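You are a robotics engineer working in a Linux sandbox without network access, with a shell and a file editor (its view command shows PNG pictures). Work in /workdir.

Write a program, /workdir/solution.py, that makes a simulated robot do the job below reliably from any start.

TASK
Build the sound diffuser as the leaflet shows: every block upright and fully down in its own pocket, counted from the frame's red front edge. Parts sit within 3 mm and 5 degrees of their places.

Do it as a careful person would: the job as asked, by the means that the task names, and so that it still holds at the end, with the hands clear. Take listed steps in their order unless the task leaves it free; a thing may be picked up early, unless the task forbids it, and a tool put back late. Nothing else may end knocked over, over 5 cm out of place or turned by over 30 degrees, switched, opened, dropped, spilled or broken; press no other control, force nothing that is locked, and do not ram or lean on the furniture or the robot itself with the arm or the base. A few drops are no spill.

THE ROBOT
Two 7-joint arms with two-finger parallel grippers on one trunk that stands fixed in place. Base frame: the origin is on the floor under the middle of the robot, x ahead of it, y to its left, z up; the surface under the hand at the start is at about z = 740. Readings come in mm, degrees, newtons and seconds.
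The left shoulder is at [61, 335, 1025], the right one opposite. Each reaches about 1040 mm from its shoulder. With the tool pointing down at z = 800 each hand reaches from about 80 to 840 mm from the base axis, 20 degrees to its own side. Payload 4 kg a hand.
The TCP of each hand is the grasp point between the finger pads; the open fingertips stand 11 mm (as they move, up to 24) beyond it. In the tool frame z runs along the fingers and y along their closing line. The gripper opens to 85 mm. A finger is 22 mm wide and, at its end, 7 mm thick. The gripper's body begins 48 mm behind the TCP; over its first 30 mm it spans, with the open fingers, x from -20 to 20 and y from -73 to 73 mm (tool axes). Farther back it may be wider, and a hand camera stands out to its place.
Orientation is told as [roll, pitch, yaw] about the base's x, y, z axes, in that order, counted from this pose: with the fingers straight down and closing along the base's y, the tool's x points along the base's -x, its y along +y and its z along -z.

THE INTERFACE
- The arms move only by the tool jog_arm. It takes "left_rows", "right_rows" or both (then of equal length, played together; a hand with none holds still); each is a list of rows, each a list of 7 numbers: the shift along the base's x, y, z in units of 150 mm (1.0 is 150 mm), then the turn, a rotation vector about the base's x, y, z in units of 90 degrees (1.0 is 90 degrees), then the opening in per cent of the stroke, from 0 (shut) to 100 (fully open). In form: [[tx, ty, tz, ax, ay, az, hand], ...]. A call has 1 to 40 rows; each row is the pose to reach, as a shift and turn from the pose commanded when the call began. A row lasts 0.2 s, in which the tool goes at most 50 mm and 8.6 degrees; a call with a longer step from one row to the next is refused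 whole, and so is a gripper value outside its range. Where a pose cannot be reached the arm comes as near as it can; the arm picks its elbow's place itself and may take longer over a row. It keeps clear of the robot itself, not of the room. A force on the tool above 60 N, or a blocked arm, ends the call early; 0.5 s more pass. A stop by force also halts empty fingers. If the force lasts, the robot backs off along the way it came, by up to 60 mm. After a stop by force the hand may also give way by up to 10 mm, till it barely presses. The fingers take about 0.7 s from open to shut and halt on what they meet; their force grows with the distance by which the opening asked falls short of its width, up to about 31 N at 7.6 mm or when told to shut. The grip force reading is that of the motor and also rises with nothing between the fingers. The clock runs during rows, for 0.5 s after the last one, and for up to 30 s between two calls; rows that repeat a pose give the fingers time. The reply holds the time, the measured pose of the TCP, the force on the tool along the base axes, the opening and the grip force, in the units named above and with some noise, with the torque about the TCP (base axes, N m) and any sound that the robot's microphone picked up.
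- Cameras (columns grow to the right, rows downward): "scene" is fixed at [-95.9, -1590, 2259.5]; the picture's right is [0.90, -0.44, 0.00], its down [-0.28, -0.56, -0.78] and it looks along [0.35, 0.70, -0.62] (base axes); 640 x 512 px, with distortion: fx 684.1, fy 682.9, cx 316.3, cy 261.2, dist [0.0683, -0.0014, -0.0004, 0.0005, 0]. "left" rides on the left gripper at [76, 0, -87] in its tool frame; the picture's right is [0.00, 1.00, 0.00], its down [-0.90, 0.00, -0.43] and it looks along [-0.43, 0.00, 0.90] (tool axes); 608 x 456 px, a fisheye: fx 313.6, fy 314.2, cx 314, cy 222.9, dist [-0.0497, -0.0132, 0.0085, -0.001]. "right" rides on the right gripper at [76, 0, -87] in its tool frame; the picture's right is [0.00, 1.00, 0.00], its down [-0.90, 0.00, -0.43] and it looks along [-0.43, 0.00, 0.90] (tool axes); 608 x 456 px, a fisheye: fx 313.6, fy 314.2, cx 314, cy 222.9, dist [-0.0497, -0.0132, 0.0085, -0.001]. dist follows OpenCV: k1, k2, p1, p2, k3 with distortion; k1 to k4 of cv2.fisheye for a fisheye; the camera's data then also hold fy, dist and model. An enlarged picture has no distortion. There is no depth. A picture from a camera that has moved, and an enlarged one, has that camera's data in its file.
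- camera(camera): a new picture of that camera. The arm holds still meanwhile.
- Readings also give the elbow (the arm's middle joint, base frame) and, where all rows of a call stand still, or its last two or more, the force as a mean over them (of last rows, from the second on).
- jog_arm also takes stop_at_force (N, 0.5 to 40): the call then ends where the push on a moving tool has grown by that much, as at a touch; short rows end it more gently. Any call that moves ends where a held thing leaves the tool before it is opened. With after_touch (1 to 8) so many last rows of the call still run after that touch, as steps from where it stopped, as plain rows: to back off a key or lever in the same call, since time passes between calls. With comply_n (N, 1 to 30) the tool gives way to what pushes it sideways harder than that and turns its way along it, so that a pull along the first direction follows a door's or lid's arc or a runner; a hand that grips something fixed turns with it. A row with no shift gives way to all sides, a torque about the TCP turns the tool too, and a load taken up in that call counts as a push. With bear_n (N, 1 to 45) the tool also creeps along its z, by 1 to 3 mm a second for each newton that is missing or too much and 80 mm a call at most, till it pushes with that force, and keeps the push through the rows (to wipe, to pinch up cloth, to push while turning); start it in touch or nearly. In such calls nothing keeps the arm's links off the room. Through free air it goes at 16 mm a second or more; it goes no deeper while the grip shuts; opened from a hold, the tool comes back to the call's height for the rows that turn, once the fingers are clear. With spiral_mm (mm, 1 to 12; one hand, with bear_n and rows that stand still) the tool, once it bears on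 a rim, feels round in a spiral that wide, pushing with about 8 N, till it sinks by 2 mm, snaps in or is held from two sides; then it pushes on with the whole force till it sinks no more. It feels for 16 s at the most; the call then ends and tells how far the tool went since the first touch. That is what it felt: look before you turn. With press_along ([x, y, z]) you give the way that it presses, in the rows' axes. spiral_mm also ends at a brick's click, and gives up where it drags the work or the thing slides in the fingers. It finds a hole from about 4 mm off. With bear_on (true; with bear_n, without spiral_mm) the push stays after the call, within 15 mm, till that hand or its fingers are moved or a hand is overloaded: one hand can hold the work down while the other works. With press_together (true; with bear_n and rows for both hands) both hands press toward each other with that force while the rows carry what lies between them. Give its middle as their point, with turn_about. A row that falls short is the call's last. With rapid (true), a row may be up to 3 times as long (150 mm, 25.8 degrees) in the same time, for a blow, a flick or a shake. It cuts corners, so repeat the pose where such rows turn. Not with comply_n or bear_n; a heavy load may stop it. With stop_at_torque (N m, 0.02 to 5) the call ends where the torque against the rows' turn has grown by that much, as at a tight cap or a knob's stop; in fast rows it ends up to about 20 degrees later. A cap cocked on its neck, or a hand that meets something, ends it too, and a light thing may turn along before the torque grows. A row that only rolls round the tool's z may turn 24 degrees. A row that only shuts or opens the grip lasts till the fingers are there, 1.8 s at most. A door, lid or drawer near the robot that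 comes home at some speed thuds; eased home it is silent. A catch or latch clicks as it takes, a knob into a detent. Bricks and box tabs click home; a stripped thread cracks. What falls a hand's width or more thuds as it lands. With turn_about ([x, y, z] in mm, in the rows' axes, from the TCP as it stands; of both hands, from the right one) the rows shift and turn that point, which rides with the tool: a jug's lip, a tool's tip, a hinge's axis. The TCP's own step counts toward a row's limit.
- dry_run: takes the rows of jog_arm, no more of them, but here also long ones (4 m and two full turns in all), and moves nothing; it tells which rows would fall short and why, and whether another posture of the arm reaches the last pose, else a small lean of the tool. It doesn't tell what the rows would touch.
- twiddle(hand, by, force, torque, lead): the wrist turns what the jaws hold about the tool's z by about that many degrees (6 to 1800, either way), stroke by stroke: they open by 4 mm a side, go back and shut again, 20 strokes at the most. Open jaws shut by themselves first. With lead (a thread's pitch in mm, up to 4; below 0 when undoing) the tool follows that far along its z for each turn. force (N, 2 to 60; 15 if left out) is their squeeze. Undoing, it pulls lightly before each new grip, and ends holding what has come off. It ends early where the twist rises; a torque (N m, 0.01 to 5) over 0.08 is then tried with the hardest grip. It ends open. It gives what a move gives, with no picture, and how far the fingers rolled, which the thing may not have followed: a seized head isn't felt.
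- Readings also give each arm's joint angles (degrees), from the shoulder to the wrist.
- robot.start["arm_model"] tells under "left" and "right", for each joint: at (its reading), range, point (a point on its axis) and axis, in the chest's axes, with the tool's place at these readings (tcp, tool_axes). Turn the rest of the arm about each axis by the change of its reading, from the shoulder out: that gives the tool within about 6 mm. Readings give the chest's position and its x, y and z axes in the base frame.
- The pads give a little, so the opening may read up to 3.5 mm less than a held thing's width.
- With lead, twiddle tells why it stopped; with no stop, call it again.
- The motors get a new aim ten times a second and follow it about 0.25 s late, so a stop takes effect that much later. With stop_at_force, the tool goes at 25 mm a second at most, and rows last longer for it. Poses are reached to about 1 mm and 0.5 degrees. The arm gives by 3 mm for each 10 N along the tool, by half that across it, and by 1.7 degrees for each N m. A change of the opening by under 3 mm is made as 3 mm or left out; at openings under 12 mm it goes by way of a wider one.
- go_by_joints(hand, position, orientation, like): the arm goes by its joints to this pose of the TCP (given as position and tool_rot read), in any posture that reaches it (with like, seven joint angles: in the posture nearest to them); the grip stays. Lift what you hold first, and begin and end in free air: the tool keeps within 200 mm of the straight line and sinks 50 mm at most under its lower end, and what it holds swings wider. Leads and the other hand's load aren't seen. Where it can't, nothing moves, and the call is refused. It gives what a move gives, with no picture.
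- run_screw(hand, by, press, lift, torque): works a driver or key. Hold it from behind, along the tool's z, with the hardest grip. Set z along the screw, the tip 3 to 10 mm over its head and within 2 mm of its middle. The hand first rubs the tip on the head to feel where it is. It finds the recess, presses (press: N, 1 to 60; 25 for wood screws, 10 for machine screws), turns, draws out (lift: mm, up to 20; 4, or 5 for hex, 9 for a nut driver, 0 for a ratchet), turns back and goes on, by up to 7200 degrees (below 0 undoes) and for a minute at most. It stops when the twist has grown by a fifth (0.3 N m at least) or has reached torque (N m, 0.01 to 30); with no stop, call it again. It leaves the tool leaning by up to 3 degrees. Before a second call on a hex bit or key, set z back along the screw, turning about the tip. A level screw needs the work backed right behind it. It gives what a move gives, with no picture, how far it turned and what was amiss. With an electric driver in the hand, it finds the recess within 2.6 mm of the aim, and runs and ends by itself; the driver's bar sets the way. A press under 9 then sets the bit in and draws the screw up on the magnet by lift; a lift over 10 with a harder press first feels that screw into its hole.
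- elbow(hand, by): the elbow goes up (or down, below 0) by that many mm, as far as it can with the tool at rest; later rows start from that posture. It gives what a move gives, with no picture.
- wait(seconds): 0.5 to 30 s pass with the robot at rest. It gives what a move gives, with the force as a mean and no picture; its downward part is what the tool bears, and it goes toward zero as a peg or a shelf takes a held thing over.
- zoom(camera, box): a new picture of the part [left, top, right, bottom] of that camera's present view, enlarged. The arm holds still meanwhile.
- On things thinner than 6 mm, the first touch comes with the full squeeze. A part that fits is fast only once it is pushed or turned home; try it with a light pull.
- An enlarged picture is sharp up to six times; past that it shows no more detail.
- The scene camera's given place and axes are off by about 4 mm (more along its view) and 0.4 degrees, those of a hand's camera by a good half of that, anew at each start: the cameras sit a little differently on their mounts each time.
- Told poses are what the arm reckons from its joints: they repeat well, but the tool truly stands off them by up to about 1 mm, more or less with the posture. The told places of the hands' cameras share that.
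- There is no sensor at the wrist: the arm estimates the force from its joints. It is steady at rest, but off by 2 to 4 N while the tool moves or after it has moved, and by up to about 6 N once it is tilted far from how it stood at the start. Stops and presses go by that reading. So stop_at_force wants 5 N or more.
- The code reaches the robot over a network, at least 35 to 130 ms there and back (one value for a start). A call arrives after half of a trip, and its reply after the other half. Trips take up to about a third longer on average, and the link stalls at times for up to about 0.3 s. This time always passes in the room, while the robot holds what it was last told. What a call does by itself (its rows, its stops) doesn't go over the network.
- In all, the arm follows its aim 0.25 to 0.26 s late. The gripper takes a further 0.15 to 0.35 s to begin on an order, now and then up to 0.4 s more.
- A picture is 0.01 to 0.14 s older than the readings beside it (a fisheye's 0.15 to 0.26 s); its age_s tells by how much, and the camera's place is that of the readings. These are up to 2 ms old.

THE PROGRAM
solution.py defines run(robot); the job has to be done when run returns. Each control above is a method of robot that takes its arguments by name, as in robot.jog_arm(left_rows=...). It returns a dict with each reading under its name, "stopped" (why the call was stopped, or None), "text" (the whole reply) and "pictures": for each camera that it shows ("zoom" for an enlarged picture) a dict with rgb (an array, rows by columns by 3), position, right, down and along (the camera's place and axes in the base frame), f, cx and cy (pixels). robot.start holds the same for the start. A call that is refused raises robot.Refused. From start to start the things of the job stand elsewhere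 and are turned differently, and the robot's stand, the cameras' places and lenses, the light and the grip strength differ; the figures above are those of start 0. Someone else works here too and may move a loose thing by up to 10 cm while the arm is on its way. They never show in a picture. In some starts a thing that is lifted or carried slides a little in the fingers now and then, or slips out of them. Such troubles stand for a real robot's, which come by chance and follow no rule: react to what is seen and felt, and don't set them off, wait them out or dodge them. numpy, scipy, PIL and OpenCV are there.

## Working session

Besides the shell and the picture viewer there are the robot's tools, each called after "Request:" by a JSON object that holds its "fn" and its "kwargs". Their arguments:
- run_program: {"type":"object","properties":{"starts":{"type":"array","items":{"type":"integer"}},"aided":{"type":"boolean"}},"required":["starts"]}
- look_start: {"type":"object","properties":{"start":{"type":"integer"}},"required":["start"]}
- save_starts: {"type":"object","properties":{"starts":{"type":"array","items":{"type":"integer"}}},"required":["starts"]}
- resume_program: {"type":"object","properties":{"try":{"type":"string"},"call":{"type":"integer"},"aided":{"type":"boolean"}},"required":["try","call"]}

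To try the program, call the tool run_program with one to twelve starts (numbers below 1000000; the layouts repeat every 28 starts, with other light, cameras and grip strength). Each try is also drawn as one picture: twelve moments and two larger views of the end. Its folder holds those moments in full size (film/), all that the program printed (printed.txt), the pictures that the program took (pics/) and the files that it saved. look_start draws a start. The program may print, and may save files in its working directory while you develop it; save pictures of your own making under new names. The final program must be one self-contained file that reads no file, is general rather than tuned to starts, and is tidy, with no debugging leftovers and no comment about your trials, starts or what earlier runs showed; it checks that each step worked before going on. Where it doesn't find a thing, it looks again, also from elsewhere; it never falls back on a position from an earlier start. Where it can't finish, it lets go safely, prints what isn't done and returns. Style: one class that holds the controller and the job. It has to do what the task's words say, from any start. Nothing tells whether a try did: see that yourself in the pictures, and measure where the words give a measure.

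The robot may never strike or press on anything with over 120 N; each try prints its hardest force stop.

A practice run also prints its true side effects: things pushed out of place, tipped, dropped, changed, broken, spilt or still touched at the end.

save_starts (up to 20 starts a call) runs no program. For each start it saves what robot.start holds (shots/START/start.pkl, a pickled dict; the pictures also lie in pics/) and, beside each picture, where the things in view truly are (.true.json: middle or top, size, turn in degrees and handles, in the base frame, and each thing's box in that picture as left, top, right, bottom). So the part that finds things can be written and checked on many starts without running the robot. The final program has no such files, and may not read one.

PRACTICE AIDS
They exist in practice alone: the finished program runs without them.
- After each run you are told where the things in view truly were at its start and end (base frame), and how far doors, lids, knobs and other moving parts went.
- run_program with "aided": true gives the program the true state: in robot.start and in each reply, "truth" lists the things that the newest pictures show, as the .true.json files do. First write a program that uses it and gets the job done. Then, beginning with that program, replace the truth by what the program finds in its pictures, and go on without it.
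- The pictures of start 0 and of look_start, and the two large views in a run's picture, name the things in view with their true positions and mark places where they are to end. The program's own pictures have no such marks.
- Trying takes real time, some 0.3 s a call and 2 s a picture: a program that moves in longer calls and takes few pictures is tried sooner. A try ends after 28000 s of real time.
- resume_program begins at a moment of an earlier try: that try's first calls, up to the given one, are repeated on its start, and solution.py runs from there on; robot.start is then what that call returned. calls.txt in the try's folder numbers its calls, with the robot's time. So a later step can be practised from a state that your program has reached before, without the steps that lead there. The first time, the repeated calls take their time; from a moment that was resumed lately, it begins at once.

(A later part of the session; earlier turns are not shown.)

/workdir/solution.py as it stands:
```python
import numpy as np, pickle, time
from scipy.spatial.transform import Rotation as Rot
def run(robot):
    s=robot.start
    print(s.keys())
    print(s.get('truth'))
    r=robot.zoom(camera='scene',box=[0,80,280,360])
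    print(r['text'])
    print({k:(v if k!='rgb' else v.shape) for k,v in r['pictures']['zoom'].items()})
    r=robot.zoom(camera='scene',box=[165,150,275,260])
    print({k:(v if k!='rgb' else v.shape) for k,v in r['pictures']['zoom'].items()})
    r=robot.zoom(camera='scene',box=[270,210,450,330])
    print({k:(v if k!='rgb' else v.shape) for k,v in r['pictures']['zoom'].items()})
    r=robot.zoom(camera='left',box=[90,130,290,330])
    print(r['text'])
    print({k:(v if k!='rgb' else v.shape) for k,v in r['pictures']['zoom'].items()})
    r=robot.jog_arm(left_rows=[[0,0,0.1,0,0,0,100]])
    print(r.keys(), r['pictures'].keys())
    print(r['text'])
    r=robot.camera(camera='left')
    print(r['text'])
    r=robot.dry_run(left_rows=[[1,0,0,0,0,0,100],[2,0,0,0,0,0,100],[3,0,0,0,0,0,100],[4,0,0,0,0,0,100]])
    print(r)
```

View /workdir/runs/002_start3/pics/001_zoom.png

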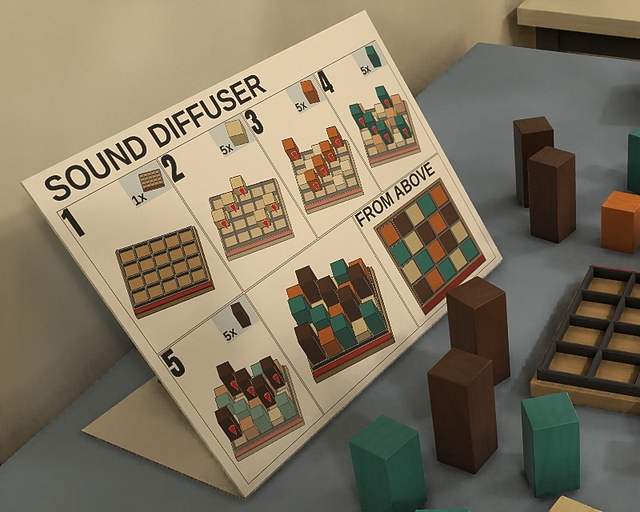

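View /workdir/runs/002_start3/pics/002_zoom.png

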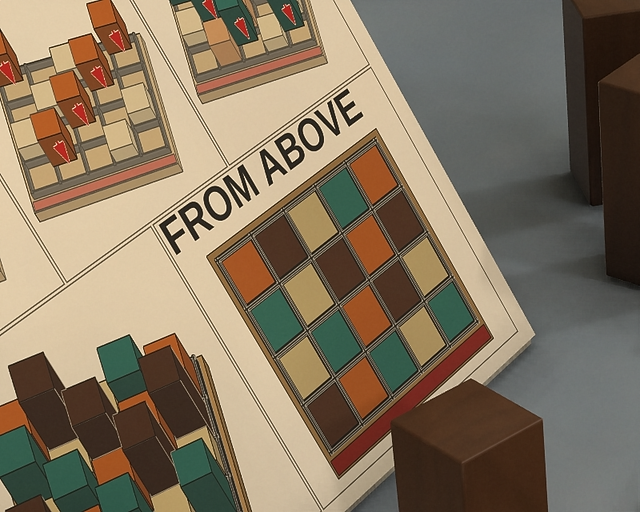

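View /workdir/runs/002_start3/pics/003_zoom.png

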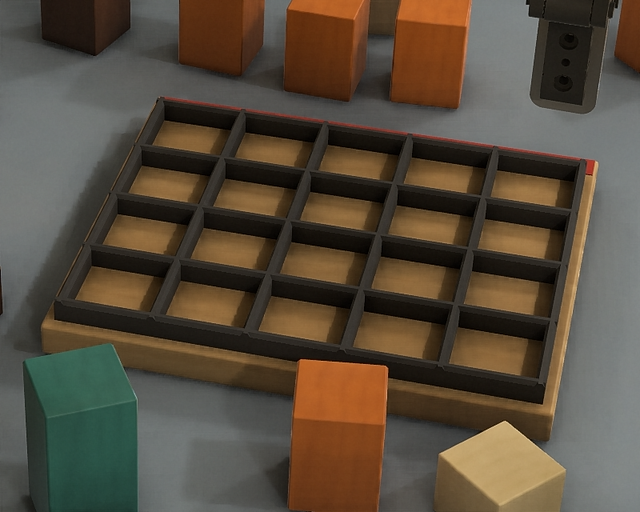

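View /workdir/runs/002_start3/pics/004_zoom.png

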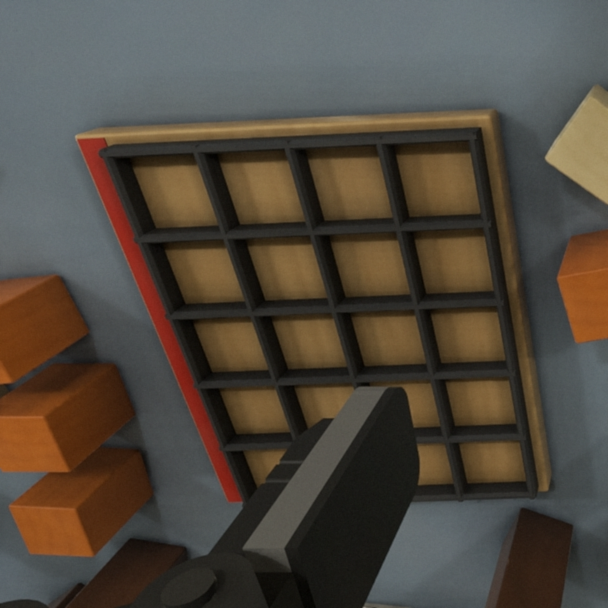

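View /workdir/runs/002_start3/film.png

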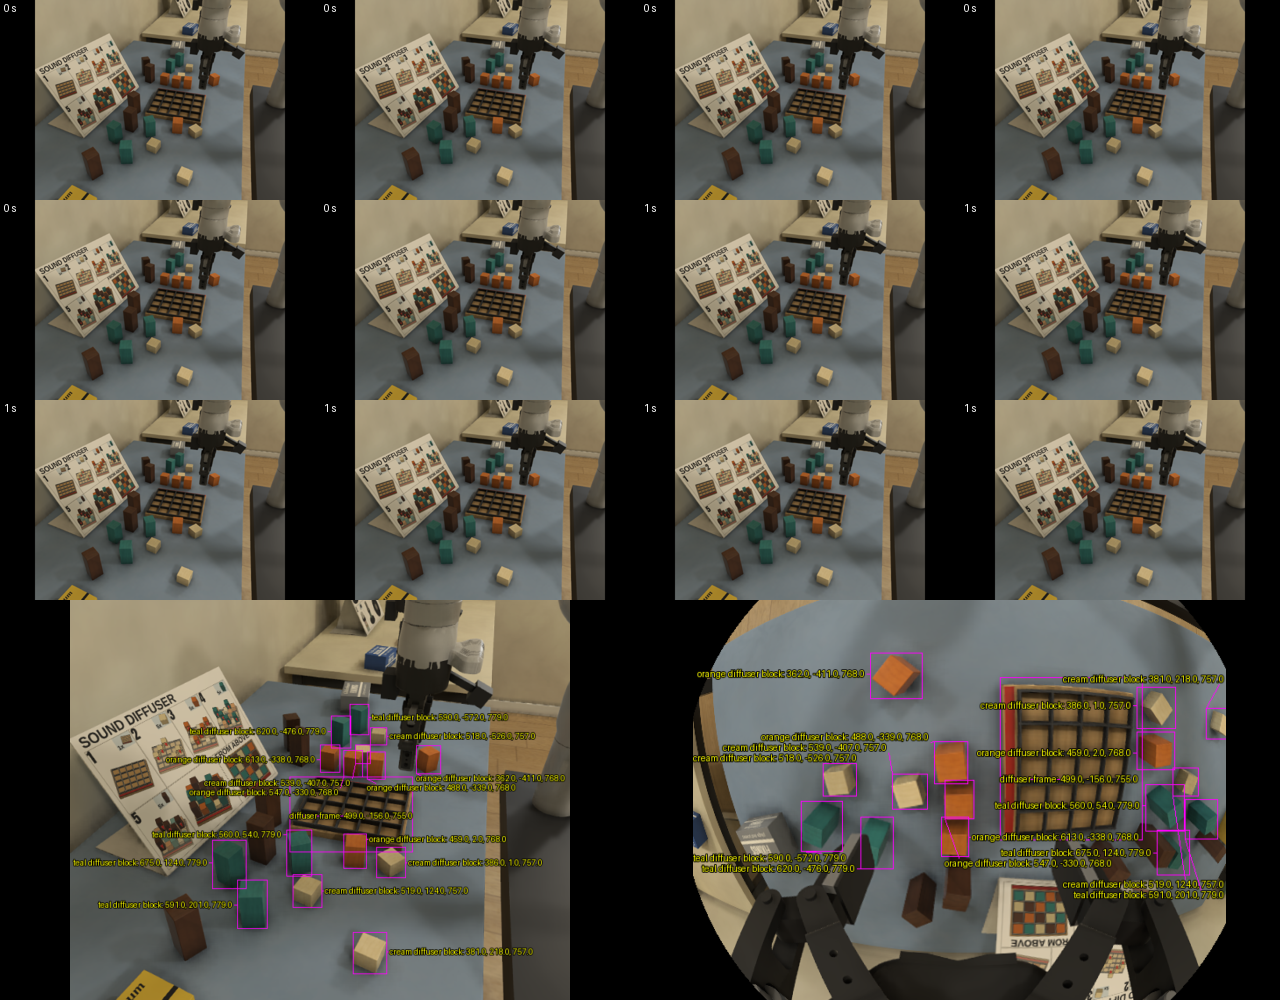

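```bash
cd /workdir; python3 -c "
import json,glob,pickle,numpy as np
np.set_printoptions(suppress=True,linewidth=200,precision=0)
for i in range(14):
    d=pickle.load(open(f'shots/{i}/start.pkl','rb'))
    T={}
    for f in glob.glob(f'shots/{i}/pics/*.true.json'):
        for t in json.load(open(f))['things']:
            T[(t['name'],tuple(t['centre']))]=t
    P=np.array([k[1] for k in T if 'block' in k[0]])
    D=np.linalg.norm(P[:,None,:2]-P[None,:,:2],axis=2)+np.eye(len(P))*999
    print(i,d['chest position'],d['arm_model']['left']['point'][0],'L',np.array(d['left_position']),np.array(d['left_joint angles']),'R',np.array(d['right_position']),np.array(d['right_joint angles']))
    print('    ',P.min(0),P.max(0),round(D.min()), 'f',d['pictures']['left']['f'],d['pictures']['right']['f'],d['pictures']['left']['rgb'].shape, d['pictures']['left']['model'], d['pictures']['scene']['position'])
"
python3 -c "
import cv2, numpy as np
ims=[cv2.imread(f'shots/{i}/pics/000_scene.png') for i in (7,8,9,10,11,12)]
cv2.imwrite(f'tmp/sc1.png', np.vstack([np.hstack(ims[:3]),np.hstack(ims[3:])]))
"
```

```text
0 [-0.0, 0.0, 1024.8] [60.0, 330.0, -128.4] L [ 443.  124. 1090.] [  8.  19. -30.  78.  10.  86. 143.] R [ 518. -351.  984.] [  34.   31.   58.   90.  -27.   74. -152.]
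     [ 488. -414.  757.] [782. 368. 779.] 68 f 313.6 313.6 (456, 608, 3) fisheye [  -96. -1590.  2260.]
1 [0.1, 0.1, 1024.8] [60.0, 330.0, -128.4] L [457.  53. 991.] [ 24.  28. -17.  82.   8.  72. 138.] R [ 459. -291. 1055.] [-43.  35. -84.  88.  35.  88. 139.]
     [ 457. -582.  757.] [748. 235. 779.] 81 f 313.6 313.6 (456, 608, 3) fisheye [ 306. -882. 1436.]
2 [0.0, 0.0, 1024.8] [60.0, 330.0, -128.4] L [ 519.  161. 1034.] [ -1.  30. -36.  75.  17.  81. 146.] R [ 502. -209. 1032.] [-20.  33. -62.  81.  29.  82. 139.]
     [ 403. -389.  757.] [693. 479. 779.] 65 f 313.6 313.6 (456, 608, 3) fisheye [ 244. -698. 1951.]
3 [-0.0, -0.1, 1024.9] [60.0, 330.0, -128.4] L [ 375.   30. 1015.] [ 25.  21. -26.  89.  10.  72. 127.] R [ 441. -319. 1051.] [-51.  38. -91.  92.  38.  89. 138.]
     [ 362. -572.  757.] [675. 218. 779.] 60 f 313.6 313.6 (456, 608, 3) fisheye [ 323.  662. 1370.]
4 [0.0, -0.0, 1024.9] [60.0, 330.0, -128.4] L [ 506.  197. 1037.] [ -7.  27. -38.  80.  16.  79. 150.] R [ 435. -149. 1076.] [ -1.  18. -38.  83.  11.  82. 143.]
     [ 454. -378.  757.] [677. 477. 779.] 69 f 313.6 313.6 (456, 608, 3) fisheye [  334. -1020.  1630.]
5 [0.0, -0.1, 1024.8] [60.0, 330.0, -128.4] L [508. 193. 994.] [-14.  33. -52.  84.  27.  76. 140.] R [ 512. -183. 1030.] [-10.  31. -47.  78.  22.  80. 143.]
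     [ 527. -401.  757.] [773. 524. 779.] 61 f 313.6 313.6 (456, 608, 3) fisheye [ 141. -623. 1951.]
6 [0.1, -0.0, 1024.7] [60.0, 330.0, -128.4] L [ 452.   81. 1032.] [ 16.  24. -25.  80.  10.  77. 139.] R [ 506. -371.  992.] [  39.   37.   76.   91.  -36.   80. -140.]
     [ 478. -537.  757.] [752. 285. 779.] 72 f 313.6 313.6 (456, 608, 3) fisheye [  -17. -1806.  2133.]
7 [0.2, 0.1, 1024.8] [60.0, 330.0, -128.4] L [ 442.  130. 1065.] [  7.  19. -30.  82.  10.  81. 144.] R [ 444. -315. 1052.] [-50.  37. -90.  92.  37.  89. 138.]
     [ 409. -460.  757.] [697. 323. 779.] 66 f 313.6 313.6 (456, 608, 3) fisheye [ 273.  671. 1498.]
8 [0.0, 0.1, 1024.7] [60.0, 330.0, -128.4] L [ 375.   34. 1012.] [ 37.  19.  -8.  90.   3.  71. 134.] R [ 492. -417.  990.] [  22.   26.   50.   93.  -20.   71. -148.]
     [ 489. -552.  757.] [816. 325. 779.] 73 f 313.6 313.6 (456, 608, 3) fisheye [ 271.  624. 1491.]
9 [-0.1, -0.1, 1024.9] [60.0, 330.0, -128.4] L [ 503.  205. 1001.] [-10.  28. -41.  85.  19.  74. 148.] R [ 496. -221.  999.] [-22.  33. -59.  87.  29.  76. 140.]
     [ 504. -389.  757.] [765. 496. 779.] 71 f 313.6 313.6 (456, 608, 3) fisheye [ 258.  961. 1807.]
10 [0.1, 0.0, 1024.8] [60.0, 330.0, -128.4] L [ 519.  160. 1020.] [ -0.  30. -34.  77.  17.  78. 146.] R [ 486. -244. 1016.] [-29.  34. -67.  88.  31.  80. 140.]
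     [ 420. -495.  757.] [728. 364. 779.] 80 f 313.6 313.6 (456, 608, 3) fisheye [  300. -1090.  1656.]
11 [-0.2, -0.1, 1024.8] [60.0, 330.0, -128.4] L [ 523.  147. 1011.] [  2.  31. -32.  76.  16.  77. 145.] R [ 493. -228. 1064.] [-24.  31. -64.  79.  28.  87. 142.]
     [ 429. -370.  757.] [747. 432. 779.] 74 f 313.6 313.6 (456, 608, 3) fisheye [ 176. 1284. 1985.]
12 [-0.0, -0.1, 1024.8] [60.0, 330.0, -128.4] L [ 542.   39. 1075.] [ 24.  38. -17.  49.  10.  94. 143.] R [ 535. -427. 1035.] [  26.   36.   70.   78.  -34.   88. -139.]
     [ 468. -611.  757.] [792. 185. 779.] 67 f 313.6 313.6 (456, 608, 3) fisheye [ 229.  168. 2127.]
13 [-0.3, -0.1, 1024.7] [60.0, 330.0, -128.4] L [ 431.  159. 1056.] [ -5.  18. -41.  87.  12.  79. 144.] R [ 459. -291. 1067.] [-43.  33. -82.  87.  32.  88. 142.]
     [ 367. -456.  757.] [636. 370. 779.] 63 f 313.6 313.6 (456, 608, 3) fisheye [ 230. -738. 1479.]
```

View /workdir/tmp/sc1.png

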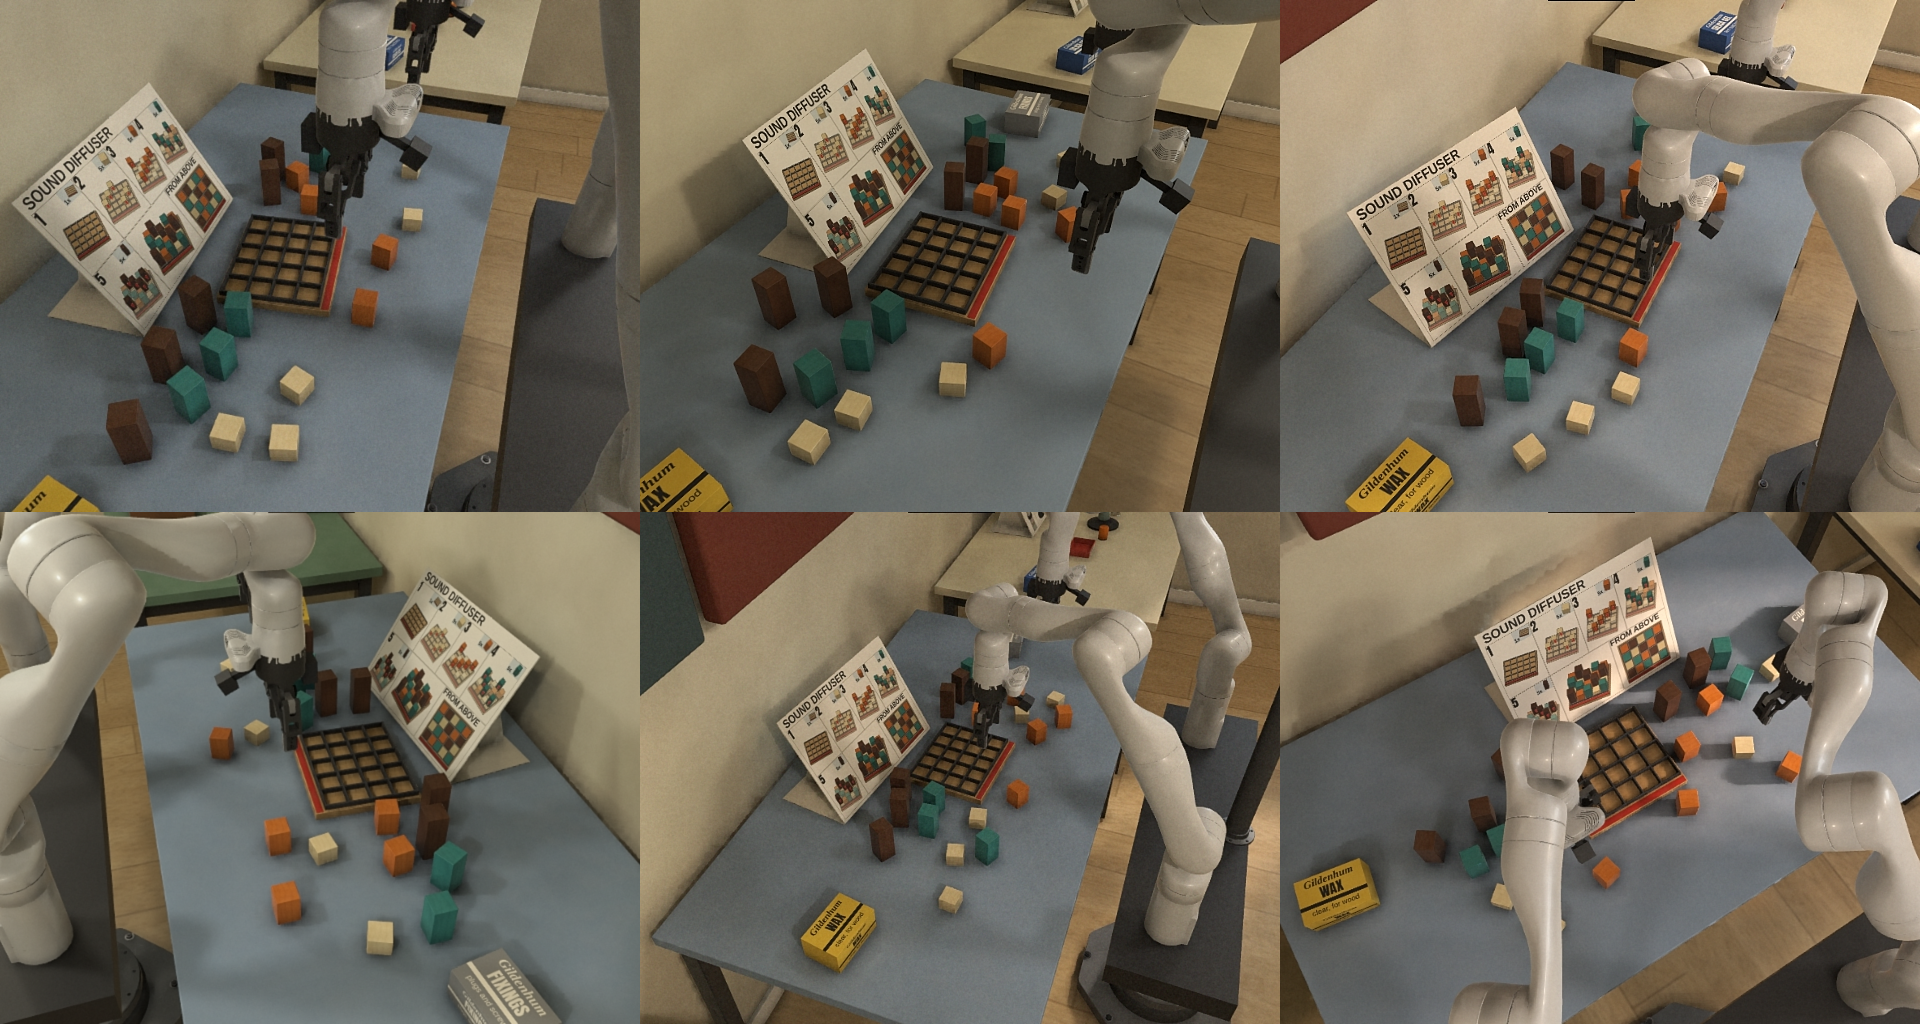

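```bash
cd /workdir; cat > probe_lib.py <<'EOF'
import numpy as np, pickle, time, json
from scipy.spatial.transform import Rotation as Rot
R0=np.diag([-1.,1,-1])
def attitude(h,t):
    h,t=np.radians([h,t])
    z=np.array([np.sin(t)*np.cos(h),np.sin(t)*np.sin(h),-np.cos(t)])
    x=np.array([np.cos(t)*np.cos(h),np.cos(t)*np.sin(h),np.sin(t)])
    return np.column_stack([x,np.cross(z,x),z])
class P:
    def __init__(s,robot):
        s.robot=robot; s.r=robot.start; s.log=[]; s.open={'left':100,'right':100}
    def pose(s,h):
        return np.array(s.r[h+'_position']), Rot.from_euler('xyz',s.r[h+'_tool_rot'],degrees=True).as_matrix()@R0
    def rows(s,h,p,R,op,step=40,extra=1):
        p0,Ra=s.pose(h)
        rv=Rot.from_matrix(R@Ra.T).as_rotvec(degrees=True)
        d=np.array(p,float)-p0
        n=int(max(1,np.ceil(np.linalg.norm(d)/step),np.ceil(np.linalg.norm(rv)/7.5)))
        rows=[[*(d*k/n/150),*(rv*k/n/90),op] for k in range(1,n+1)]
        return [[float(v) for v in r] for r in rows+[rows[-1]]*extra]
    def move(s,h,p,R,op=None,step=40,extra=1,**kw):
        if op is not None: s.open[h]=op
        s.r=s.robot.jog_arm(**{h+'_rows':s.rows(h,p,R,s.open[h],step,extra)},**kw)
        q,Q=s.pose(h)
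        print(h,'->',np.round(p,1),'err',np.round(q-p,1),np.round(Rot.from_matrix(Q@R.T).as_rotvec(degrees=True),2),s.r['stopped'],s.r[h+'_joint angles'],s.r[h+'_ft_force'],s.r[h+'_opening'],s.r['clock'])
    def turn_round(s,h):
        j7=s.r[h+'_joint angles'][6]
        ax=np.array(s.robot.start['arm_model'][h]['axis'][6])
        sign=-np.sign(j7)*np.sign(ax[2])
        rows=[[0,0,0,0,0,float(sign*k*2/9),100] for k in range(1,10)]
        s.r=s.robot.jog_arm(**{h+'_rows':rows})
        print(s.r['text'])
    def shot(s,tag,cam,box=None):
        r=s.robot.zoom(camera=cam,box=box) if box is not None else s.robot.camera(camera=cam)
        pic=r['pictures']['zoom' if box is not None else cam]
        s.log.append(dict(tag=tag,cam=cam,pic=pic,truth=r.get('truth'),pose={h:s.pose(h) for h in('left','right')},opening={h:s.r[h+'_opening'] for h in('left','right')}))
        return pic
    def save(s):
        pickle.dump(s.log,open('log.pkl','wb'))
def project(pic,X):
    d=np.atleast_2d(X)-pic['position']
    c=np.stack([d@pic['right'],d@pic['down'],d@pic['along']],-1)
    if pic.get('model')=='fisheye':
        r=np.hypot(c[:,0],c[:,1]); th=np.arctan2(r,c[:,2]); k=pic['dist']
        s=th*(1+k[0]*th**2+k[1]*th**4+k[2]*th**6+k[3]*th**8)/np.maximum(r,1e-9)
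    else: s=1/c[:,2]
    return np.stack([pic['cx']+pic['f']*c[:,0]*s,pic['cy']+pic.get('fy',pic['f'])*c[:,1]*s],-1)
def box_of(pic,X,pad=5):
    u=project(pic,X); H,W=pic['rgb'].shape[:2]
    a=np.maximum(u.min(0)-pad,0); b=np.minimum(u.max(0)+pad,[W,H])
    return [int(a[0]),int(a[1]),int(b[0]),int(b[1])]
EOF
cat probe_lib.py > solution.py; cat >> solution.py <<'EOF'
def run(robot):
    s=P(robot)
    fr=[t for t in robot.start['truth'] if 'frame' in t['name']][0]
    c=np.array(fr['centre'])
    for h,sg in(('left',1),('right',-1)):
        s.move(h,[450,sg*330,1030],s.pose(h)[1])
    for h,sg in(('left',1),('right',-1)):
        s.turn_round(h)
    for h,sg in(('left',1),('right',-1)):
        s.move(h,[560,sg*330,1030],attitude(0,35))
        s.shot('survey',h)
    s.shot('scene','scene')
    for h,sg in(('left',1),('right',-1)):
        s.move(h,[c[0]-30,c[1]+sg*40,1000],attitude(0,45))
        pic=s.shot('leaf',h)
        s.shot('leafz',h,[154,0,474,240])
        for hd,t,z,dx in((0,25,900,-60),(-sg*60,25,900,-60),(sg*35,25,900,-80),(0,10,870,-110)):
            s.move(h,[c[0]+dx,c[1]+sg*30,z],attitude(hd,t))
            pic=s.shot('frame',h)
            s.shot('framez',h,[174,83,454,363])
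        p,R=s.pose(h)
        sc=robot.start['pictures']['scene']
        s.shot('grip','scene',box_of(sc,[p+R@np.array([x,y,z]) for x in(-100,110) for y in(-80,80) for z in(-200,30)],0))
        s.move(h,[c[0]-110,c[1]+sg*30,1030],attitude(0,35))
        s.move(h,[450,sg*400,1030],attitude(0,35))
    s.save()
EOF
```

```text
(no output)
```

Request:
{"fn": "run_program", "kwargs": {"starts": [3,1], "aided": true}}

```text
start 3: the program ran to its end; ended at 52 s after 45 calls; force stops 0; side effects: none; picture: runs/003_start3/film.png
truly, at the start (base frame, mm): diffuser frame middle [499.0, -156.0, 755.0], turned 3.0 degrees; cream diffuser block middle [386.0, 1.0, 757.0], turned -128.0 degrees; cream diffuser block middle [518.0, -526.0, 757.0], turned -85.0 degrees; cream diffuser block middle [381.0, 218.0, 757.0], turned -100.0 degrees; cream diffuser block middle [539.0, -407.0, 757.0], turned -78.0 degrees; orange diffuser block middle [362.0, -411.0, 768.0], turned -132.0 degrees; orange diffuser block middle [488.0, -339.0, 768.0], turned -84.0 degrees; cream diffuser block middle [519.0, 124.0, 757.0], turned 79.0 degrees; orange diffuser block middle [459.0, 2.0, 768.0], turned -79.0 degrees; orange diffuser block middle [613.0, -338.0, 768.0], turned -4.0 degrees; teal diffuser block middle [675.0, 124.0, 779.0], turned -105.0 degrees; teal diffuser block middle [560.0, 54.0, 779.0], turned -55.0 degrees; orange diffuser block middle [547.0, -330.0, 768.0], turned -90.0 degrees; teal diffuser block middle [591.0, 201.0, 779.0], turned -71.0 degrees; teal diffuser block middle [590.0, -572.0, 779.0], turned -110.0 degrees; teal diffuser block middle [620.0, -476.0, 779.0], turned -108.0 degrees
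truly, at the end (base frame, mm): diffuser frame middle [499.0, -156.0, 755.0], turned 3.0 degrees; cream diffuser block middle [386.0, 1.0, 757.0], turned -128.0 degrees; cream diffuser block middle [518.0, -526.0, 757.0], turned -85.0 degrees; cream diffuser block middle [381.0, 218.0, 757.0], turned -100.0 degrees; cream diffuser block middle [539.0, -407.0, 757.0], turned -78.0 degrees; orange diffuser block middle [362.0, -411.0, 768.0], turned -132.0 degrees; orange diffuser block middle [488.0, -339.0, 768.0], turned -84.0 degrees; cream diffuser block middle [519.0, 124.0, 757.0], turned 79.0 degrees; orange diffuser block middle [459.0, 2.0, 768.0], turned -79.0 degrees; orange diffuser block middle [613.0, -338.0, 768.0], turned -4.0 degrees; teal diffuser block middle [675.0, 124.0, 779.0], turned -105.0 degrees; teal diffuser block middle [560.0, 54.0, 779.0], turned -55.0 degrees; orange diffuser block middle [547.0, -330.0, 768.0], turned -90.0 degrees; teal diffuser block middle [591.0, 201.0, 779.0], turned -71.0 degrees; teal diffuser block middle [590.0, -572.0, 779.0], turned -110.0 degrees; teal diffuser block middle [620.0, -476.0, 779.0], turned -108.0 degrees
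.2, 1432.9]
right joints allow a turn about the tool's z of: [240.0, -170.0]
chest position: [-0.0, -0.1, 1024.9]
chest axes: [[1.0, 0.0, 0.0], [0.0, 1.0, 0.0], [0.0, 0.0, 1.0]]
left -> [ 560  330 1030] err [-0.4 -0.1  0.4] [ 0.   0.2 -0.2] None [66.5, 29.6, 96.1, 114.9, -61.8, 48.3, 57.6] [0.3, 1.6, -2.2] 85.1 11.3
right -> [ 560 -330 1030] err [-0.1 -0.1 -0.1] [-0.33  0.3   0.07] None [30.9, 7.3, 34.9, 114.1, -12.5, 25.6, 12.3] [-0.7, 0.0, -0.6] 85.1 13.2
left -> [ 469. -116. 1000.] err [ 0.7 -0.2 -1. ] [ 0.21  0.1  -0.09] None [99.2, 39.6, 54.5, 91.8, 10.4, 37.2, -66.1] [0.9, 3.0, -1.6] 85.1 18.9
left -> [ 439. -126.  900.] err [-0.6  0.1  1.3] [-0.09  0.1   0.36] None [82.4, 41.2, 36.0, 87.0, -3.0, 43.4, -55.1] [0.9, 0.4, -2.7] 85.1 20.4
left -> [ 439. -126.  900.] err [ 0.2  0.1 -0.7] [-0.05  0.08 -0.04] None [41.8, 32.5, -8.2, 97.5, -1.7, 25.7, 13.6] [-0.5, 0.6, -1.1] 85.1 23.1
left -> [ 419. -126.  900.] err [ 0.1  0.2 -0.1] [ 0.12 -0.16  0.2 ] None [86.3, 52.0, 46.1, 70.5, -10.2, 67.8, -85.1] [0.2, 1.7, -3.7] 85.1 26.7
left -> [ 389. -126.  870.] err [ 0.2 -0.1  0.1] [ 0.2  -0.1  -0.07] None [74.8, 41.8, 27.7, 83.9, -12.3, 52.5, -47.1] [-1.2, 2.0, -2.3] 85.1 28.9
left -> [ 389. -126. 1030.] err [-0.8 -0.1 -0.1] [-0.41  0.1  -0.39] None [100.9, 31.2, 47.4, 87.0, 9.5, 52.8, -65.9] [-0.4, 2.1, -2.3] 85.1 30.7
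left -> [ 450  400 1030] err [ 0.4  0.5 -0.2] [0.25 0.2  0.17] None [87.5, -44.4, 58.8, 128.1, 65.7, 58.3, -54.9] [2.0, 0.7, -2.5] 85.1 34.4
right -> [ 469. -196. 1000.] err [-0.3 -0.4  0.6] [ 0.49 -0.   -0.01] None [64.8, 1.0, 31.1, 135.0, 79.3, 22.9, -104.3] [-0.3, -0.7, -0.1] 85.1 37.5
right -> [ 439. -186.  900.] err [-0.2 -0.3 -0.8] [-0.27  0.1   0.17] None [37.7, 13.8, 9.2, 130.0, 34.7, 17.4, -60.4] [0.2, 0.0, -1.0] 85.1 39.4
right -> [ 439. -186.  900.] err [0.  0.4 1.2] [ 0.04 -0.13 -0.04] None [-41.4, 31.8, -64.8, 123.7, 27.6, 24.7, 21.6] [-0.4, -0.2, -0.9] 85.1 42.1
right -> [ 419. -186.  900.] err [-0.1 -0.3 -1. ] [ 0.24 -0.29 -0.03] None [61.0, 19.3, 25.6, 123.1, 28.3, 34.4, -95.2] [0.1, -0.9, -0.9] 85.1 45.8
right -> [ 389. -186.  870.] err [0.5 0.3 0.8] [-0.2  -0.3  -0.04] None [29.3, 16.9, 2.0, 126.4, 9.1, 28.0, -35.1] [0.3, -1.5, -0.5] 85.1 47.9
right -> [ 389. -186. 1030.] err [ 0.6 -0.4 -0.1] [-0.   0.2  0.1] None [42.2, -8.6, -0.6, 128.5, 37.5, 39.4, -67.9] [-0.6, -1.5, 0.1] 85.1 49.7
right -> [ 450 -400 1030] err [-0.7 -0.2 -0.2] [-0.08  0.1   0.14] None [50.8, -16.2, 55.9, 128.2, 19.4, 27.1, -6.3] [-0.6, 0.3, -0.4] 85.1 51.7

start 1: the program ran to its end; ended at 50 s after 45 calls; force stops 0; side effects: none; picture: runs/003_start1/film.png
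truly, at the start (base frame, mm): diffuser frame middle [725.0, -142.0, 755.0], turned 167.0 degrees; cream diffuser block middle [566.0, 114.0, 757.0], turned -127.0 degrees; cream diffuser block middle [515.0, -582.0, 757.0], turned 78.0 degrees; cream diffuser block middle [488.0, 235.0, 757.0], turned -167.0 degrees; cream diffuser block middle [618.0, -429.0, 757.0], turned -84.0 degrees; orange diffuser block middle [533.0, -430.0, 768.0], turned -70.0 degrees; orange diffuser block middle [489.0, -248.0, 768.0], turned -119.0 degrees; cream diffuser block middle [457.0, 53.0, 757.0], turned -114.0 degrees; orange diffuser block middle [506.0, -11.0, 768.0], turned -86.0 degrees; orange diffuser block middle [608.0, -326.0, 768.0], turned -94.0 degrees; teal diffuser block middle [717.0, 109.0, 779.0], turned -91.0 degrees; teal diffuser block middle [657.0, 36.0, 779.0], turned -95.0 degrees; orange diffuser block middle [691.0, -353.0, 768.0], turned -75.0 degrees; teal diffuser block middle [673.0, 179.0, 779.0], turned -96.0 degrees; teal diffuser block middle [733.0, -564.0, 779.0], turned -93.0 degrees; teal diffuser block middle [748.0, -455.0, 779.0], turned -128.0 degrees
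truly, at the end (base frame, mm): diffuser frame middle [725.0, -142.0, 755.0], turned 167.0 degrees; cream diffuser block middle [566.0, 114.0, 757.0], turned -127.0 degrees; cream diffuser block middle [515.0, -582.0, 757.0], turned 78.0 degrees; cream diffuser block middle [488.0, 235.0, 757.0], turned -167.0 degrees; cream diffuser block middle [618.0, -429.0, 757.0], turned -84.0 degrees; orange diffuser block middle [533.0, -430.0, 768.0], turned -70.0 degrees; orange diffuser block middle [489.0, -248.0, 768.0], turned -119.0 degrees; cream diffuser block middle [457.0, 53.0, 757.0], turned -114.0 degrees; orange diffuser block middle [506.0, -11.0, 768.0], turned -86.0 degrees; orange diffuser block middle [608.0, -326.0, 768.0], turned -94.0 degrees; teal diffuser block middle [717.0, 109.0, 779.0], turned -91.0 degrees; teal diffuser block middle [657.0, 36.0, 779.0], turned -95.0 degrees; orange diffuser block middle [691.0, -353.0, 768.0], turned -75.0 degrees; teal diffuser block middle [673.0, 179.0, 779.0], turned -96.0 degrees; teal diffuser block middle [733.0, -564.0, 779.0], turned -93.0 degrees; teal diffuser block middle [748.0, -455.0, 779.0], turned -128.0 degrees
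[155.1, -276.9, 1431.0]
right joints allow a turn about the tool's z of: [240.0, -170.0]
chest position: [0.1, 0.1, 1024.8]
chest axes: [[1.0, 0.0, 0.0], [0.0, 1.0, 0.0], [0.0, 0.0, 1.0]]
left -> [ 560  330 1030] err [-0.3  0.4 -0.8] [0.25 0.3  0.07] None [66.8, 29.8, 96.0, 114.9, -61.4, 47.9, 56.9] [-1.0, -0.2, -0.6] 85.2 11.7
right -> [ 560 -330 1030] err [ 0.1 -0.4  0.5] [-0.33 -0.2  -0.13] None [34.3, 7.3, 38.7, 114.5, -13.9, 25.1, 13.5] [-0.9, -0.9, 0.9] 85.2 13.6
left -> [ 695. -102. 1000.] err [ 0.  -1.1 -0.7] [-0.21  0.1  -0.21] None [75.5, 68.7, 90.7, 64.4, -63.3, 55.3, -11.0] [1.0, 3.0, 1.3] 85.2 17.2
left -> [ 665. -112.  900.] err [0.  1.  0.9] [-0.   0.1  0. ] None [66.2, 71.1, 82.7, 52.2, -64.4, 71.8, -14.9] [-0.2, 1.2, -0.2] 85.2 18.8
left -> [ 665. -112.  900.] err [ 0.4 -0.1  0.6] [-0.52 -0.3  -0.  ] None [54.1, 62.4, 63.4, 58.3, -74.9, 70.9, 60.5] [-1.1, 0.3, 0.0] 85.2 21.6
left -> [ 645. -112.  900.] err [ 0.  -0.2 -0.6] [-0.11  0.16 -0.  ] None [58.7, 76.2, 89.8, 24.3, -61.0, 92.8, -65.7] [0.5, 0.1, 1.8] 85.2 25.2
left -> [ 615. -112.  870.] err [-0.1 -0.5  0.3] [0.1  0.1  0.22] None [61.1, 71.9, 79.5, 44.4, -66.9, 86.3, -17.5] [-0.9, -1.2, 0.6] 85.2 27.4
left -> [ 615. -112. 1030.] err [-0.2  1.1  0.2] [-0.16  0.1  -0.41] None [79.6, 64.0, 95.4, 63.1, -61.5, 71.7, -12.0] [-0.3, 0.5, 1.2] 85.2 29.5
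left -> [ 450  400 1030] err [ 0.1  0.2 -0.6] [0.08 0.2  0.16] None [88.2, 18.2, 127.5, 128.3, -52.6, 45.1, 69.8] [-0.9, -1.2, -0.4] 85.2 33.1
right -> [ 695. -182. 1000.] err [ 0.1  0.6 -0.9] [-0.   0.2  0.2] None [43.9, 29.0, 36.0, 100.2, -19.0, 12.5, -1.0] [-1.3, -0.7, 0.8] 85.2 35.2
right -> [ 665. -172.  900.] err [-0.3  0.1  0.4] [-0.  -0.1 -0.4] None [38.2, 38.2, 32.2, 91.3, -23.8, 32.1, 1.2] [-0.5, 0.3, -0.7] 85.2 36.9
right -> [ 665. -172.  900.] err [ 0.8 -1.   0.6] [-0.09  0.05  0.2 ] None [1.8, 40.8, -4.7, 80.6, -23.9, 46.5, 69.9] [-0.4, 0.2, 1.1] 85.2 39.7
right -> [ 645. -172.  900.] err [-0.4  1.  -0.1] [ 0.07 -0.05  0.24] None [54.9, 47.9, 53.7, 84.8, -23.7, 47.0, -38.8] [-2.2, -0.5, -0.1] 85.2 43.3
right -> [ 615. -172.  870.] err [-0.5 -0.8  0.2] [-0.  -0.2 -0.1] None [35.7, 41.4, 31.4, 86.2, -24.0, 48.9, 1.6] [-1.8, 0.4, 1.4] 85.2 45.5
right -> [ 615. -172. 1030.] err [-0.2  0.5 -0.4] [-0.25  0.3  -0.07] None [56.4, 21.6, 46.4, 99.8, -11.1, 31.5, -9.1] [-2.2, -1.2, -0.3] 85.2 47.4
right -> [ 450 -400 1030] err [ 0.4 -0.7  0.1] [ 0.16 -0.   -0.09] None [50.1, -15.8, 55.9, 128.1, 17.7, 26.9, -4.7] [-2.6, -1.1, 0.8] 85.2 49.8
```

```bash
cd /workdir; ls runs/003_start1; cat > mont.py <<'EOF'
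import cv2, numpy as np
def mont(ims,cols,w=608,h=None):
    ims=[cv2.resize(i,(w,int(round(i.shape[0]*w/i.shape[1]))),interpolation=cv2.INTER_AREA if i.shape[1]>w else cv2.INTER_LINEAR) for i in ims]
    H=h or max(i.shape[0] for i in ims)
    ims=[np.pad(i[:H],((0,max(0,H-i.shape[0])),(0,0),(0,0))) for i in ims]
    while len(ims)%cols: ims.append(np.zeros_like(ims[0]))
    return np.vstack([np.hstack(ims[k:k+cols]) for k in range(0,len(ims),cols)])
def save(name,ims,cols,w=608,h=None):
    cv2.imwrite(name,mont(ims,cols,w,h)[...,::-1])
EOF
python3 -c "
import pickle,mont
L=pickle.load(open('runs/003_start1/log.pkl','rb'))
print([(i,l['tag']) for i,l in enumerate(L)])
mont.save('tmp/a.png',[L[i]['pic']['rgb'] for i in (0,1,14,15,16,17)],3)
L3=pickle.load(open('runs/003_start3/log.pkl','rb'))
mont.save('tmp/b.png',[L[13]['pic']['rgb'],L[24]['pic']['rgb'],L3[13]['pic']['rgb'],L3[24]['pic']['rgb']],2,640)
"
```

```text
calls.txt
film
film.png
log.pkl
pics
printed.txt
solution.py
[(0, 'survey'), (1, 'survey'), (2, 'scene'), (3, 'leaf'), (4, 'leafz'), (5, 'frame'), (6, 'framez'), (7, 'frame'), (8, 'framez'), (9, 'frame'), (10, 'framez'), (11, 'frame'), (12, 'framez'), (13, 'grip'), (14, 'leaf'), (15, 'leafz'), (16, 'frame'), (17, 'framez'), (18, 'frame'), (19, 'framez'), (20, 'frame'), (21, 'framez'), (22, 'frame'), (23, 'framez'), (24, 'grip')]
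```

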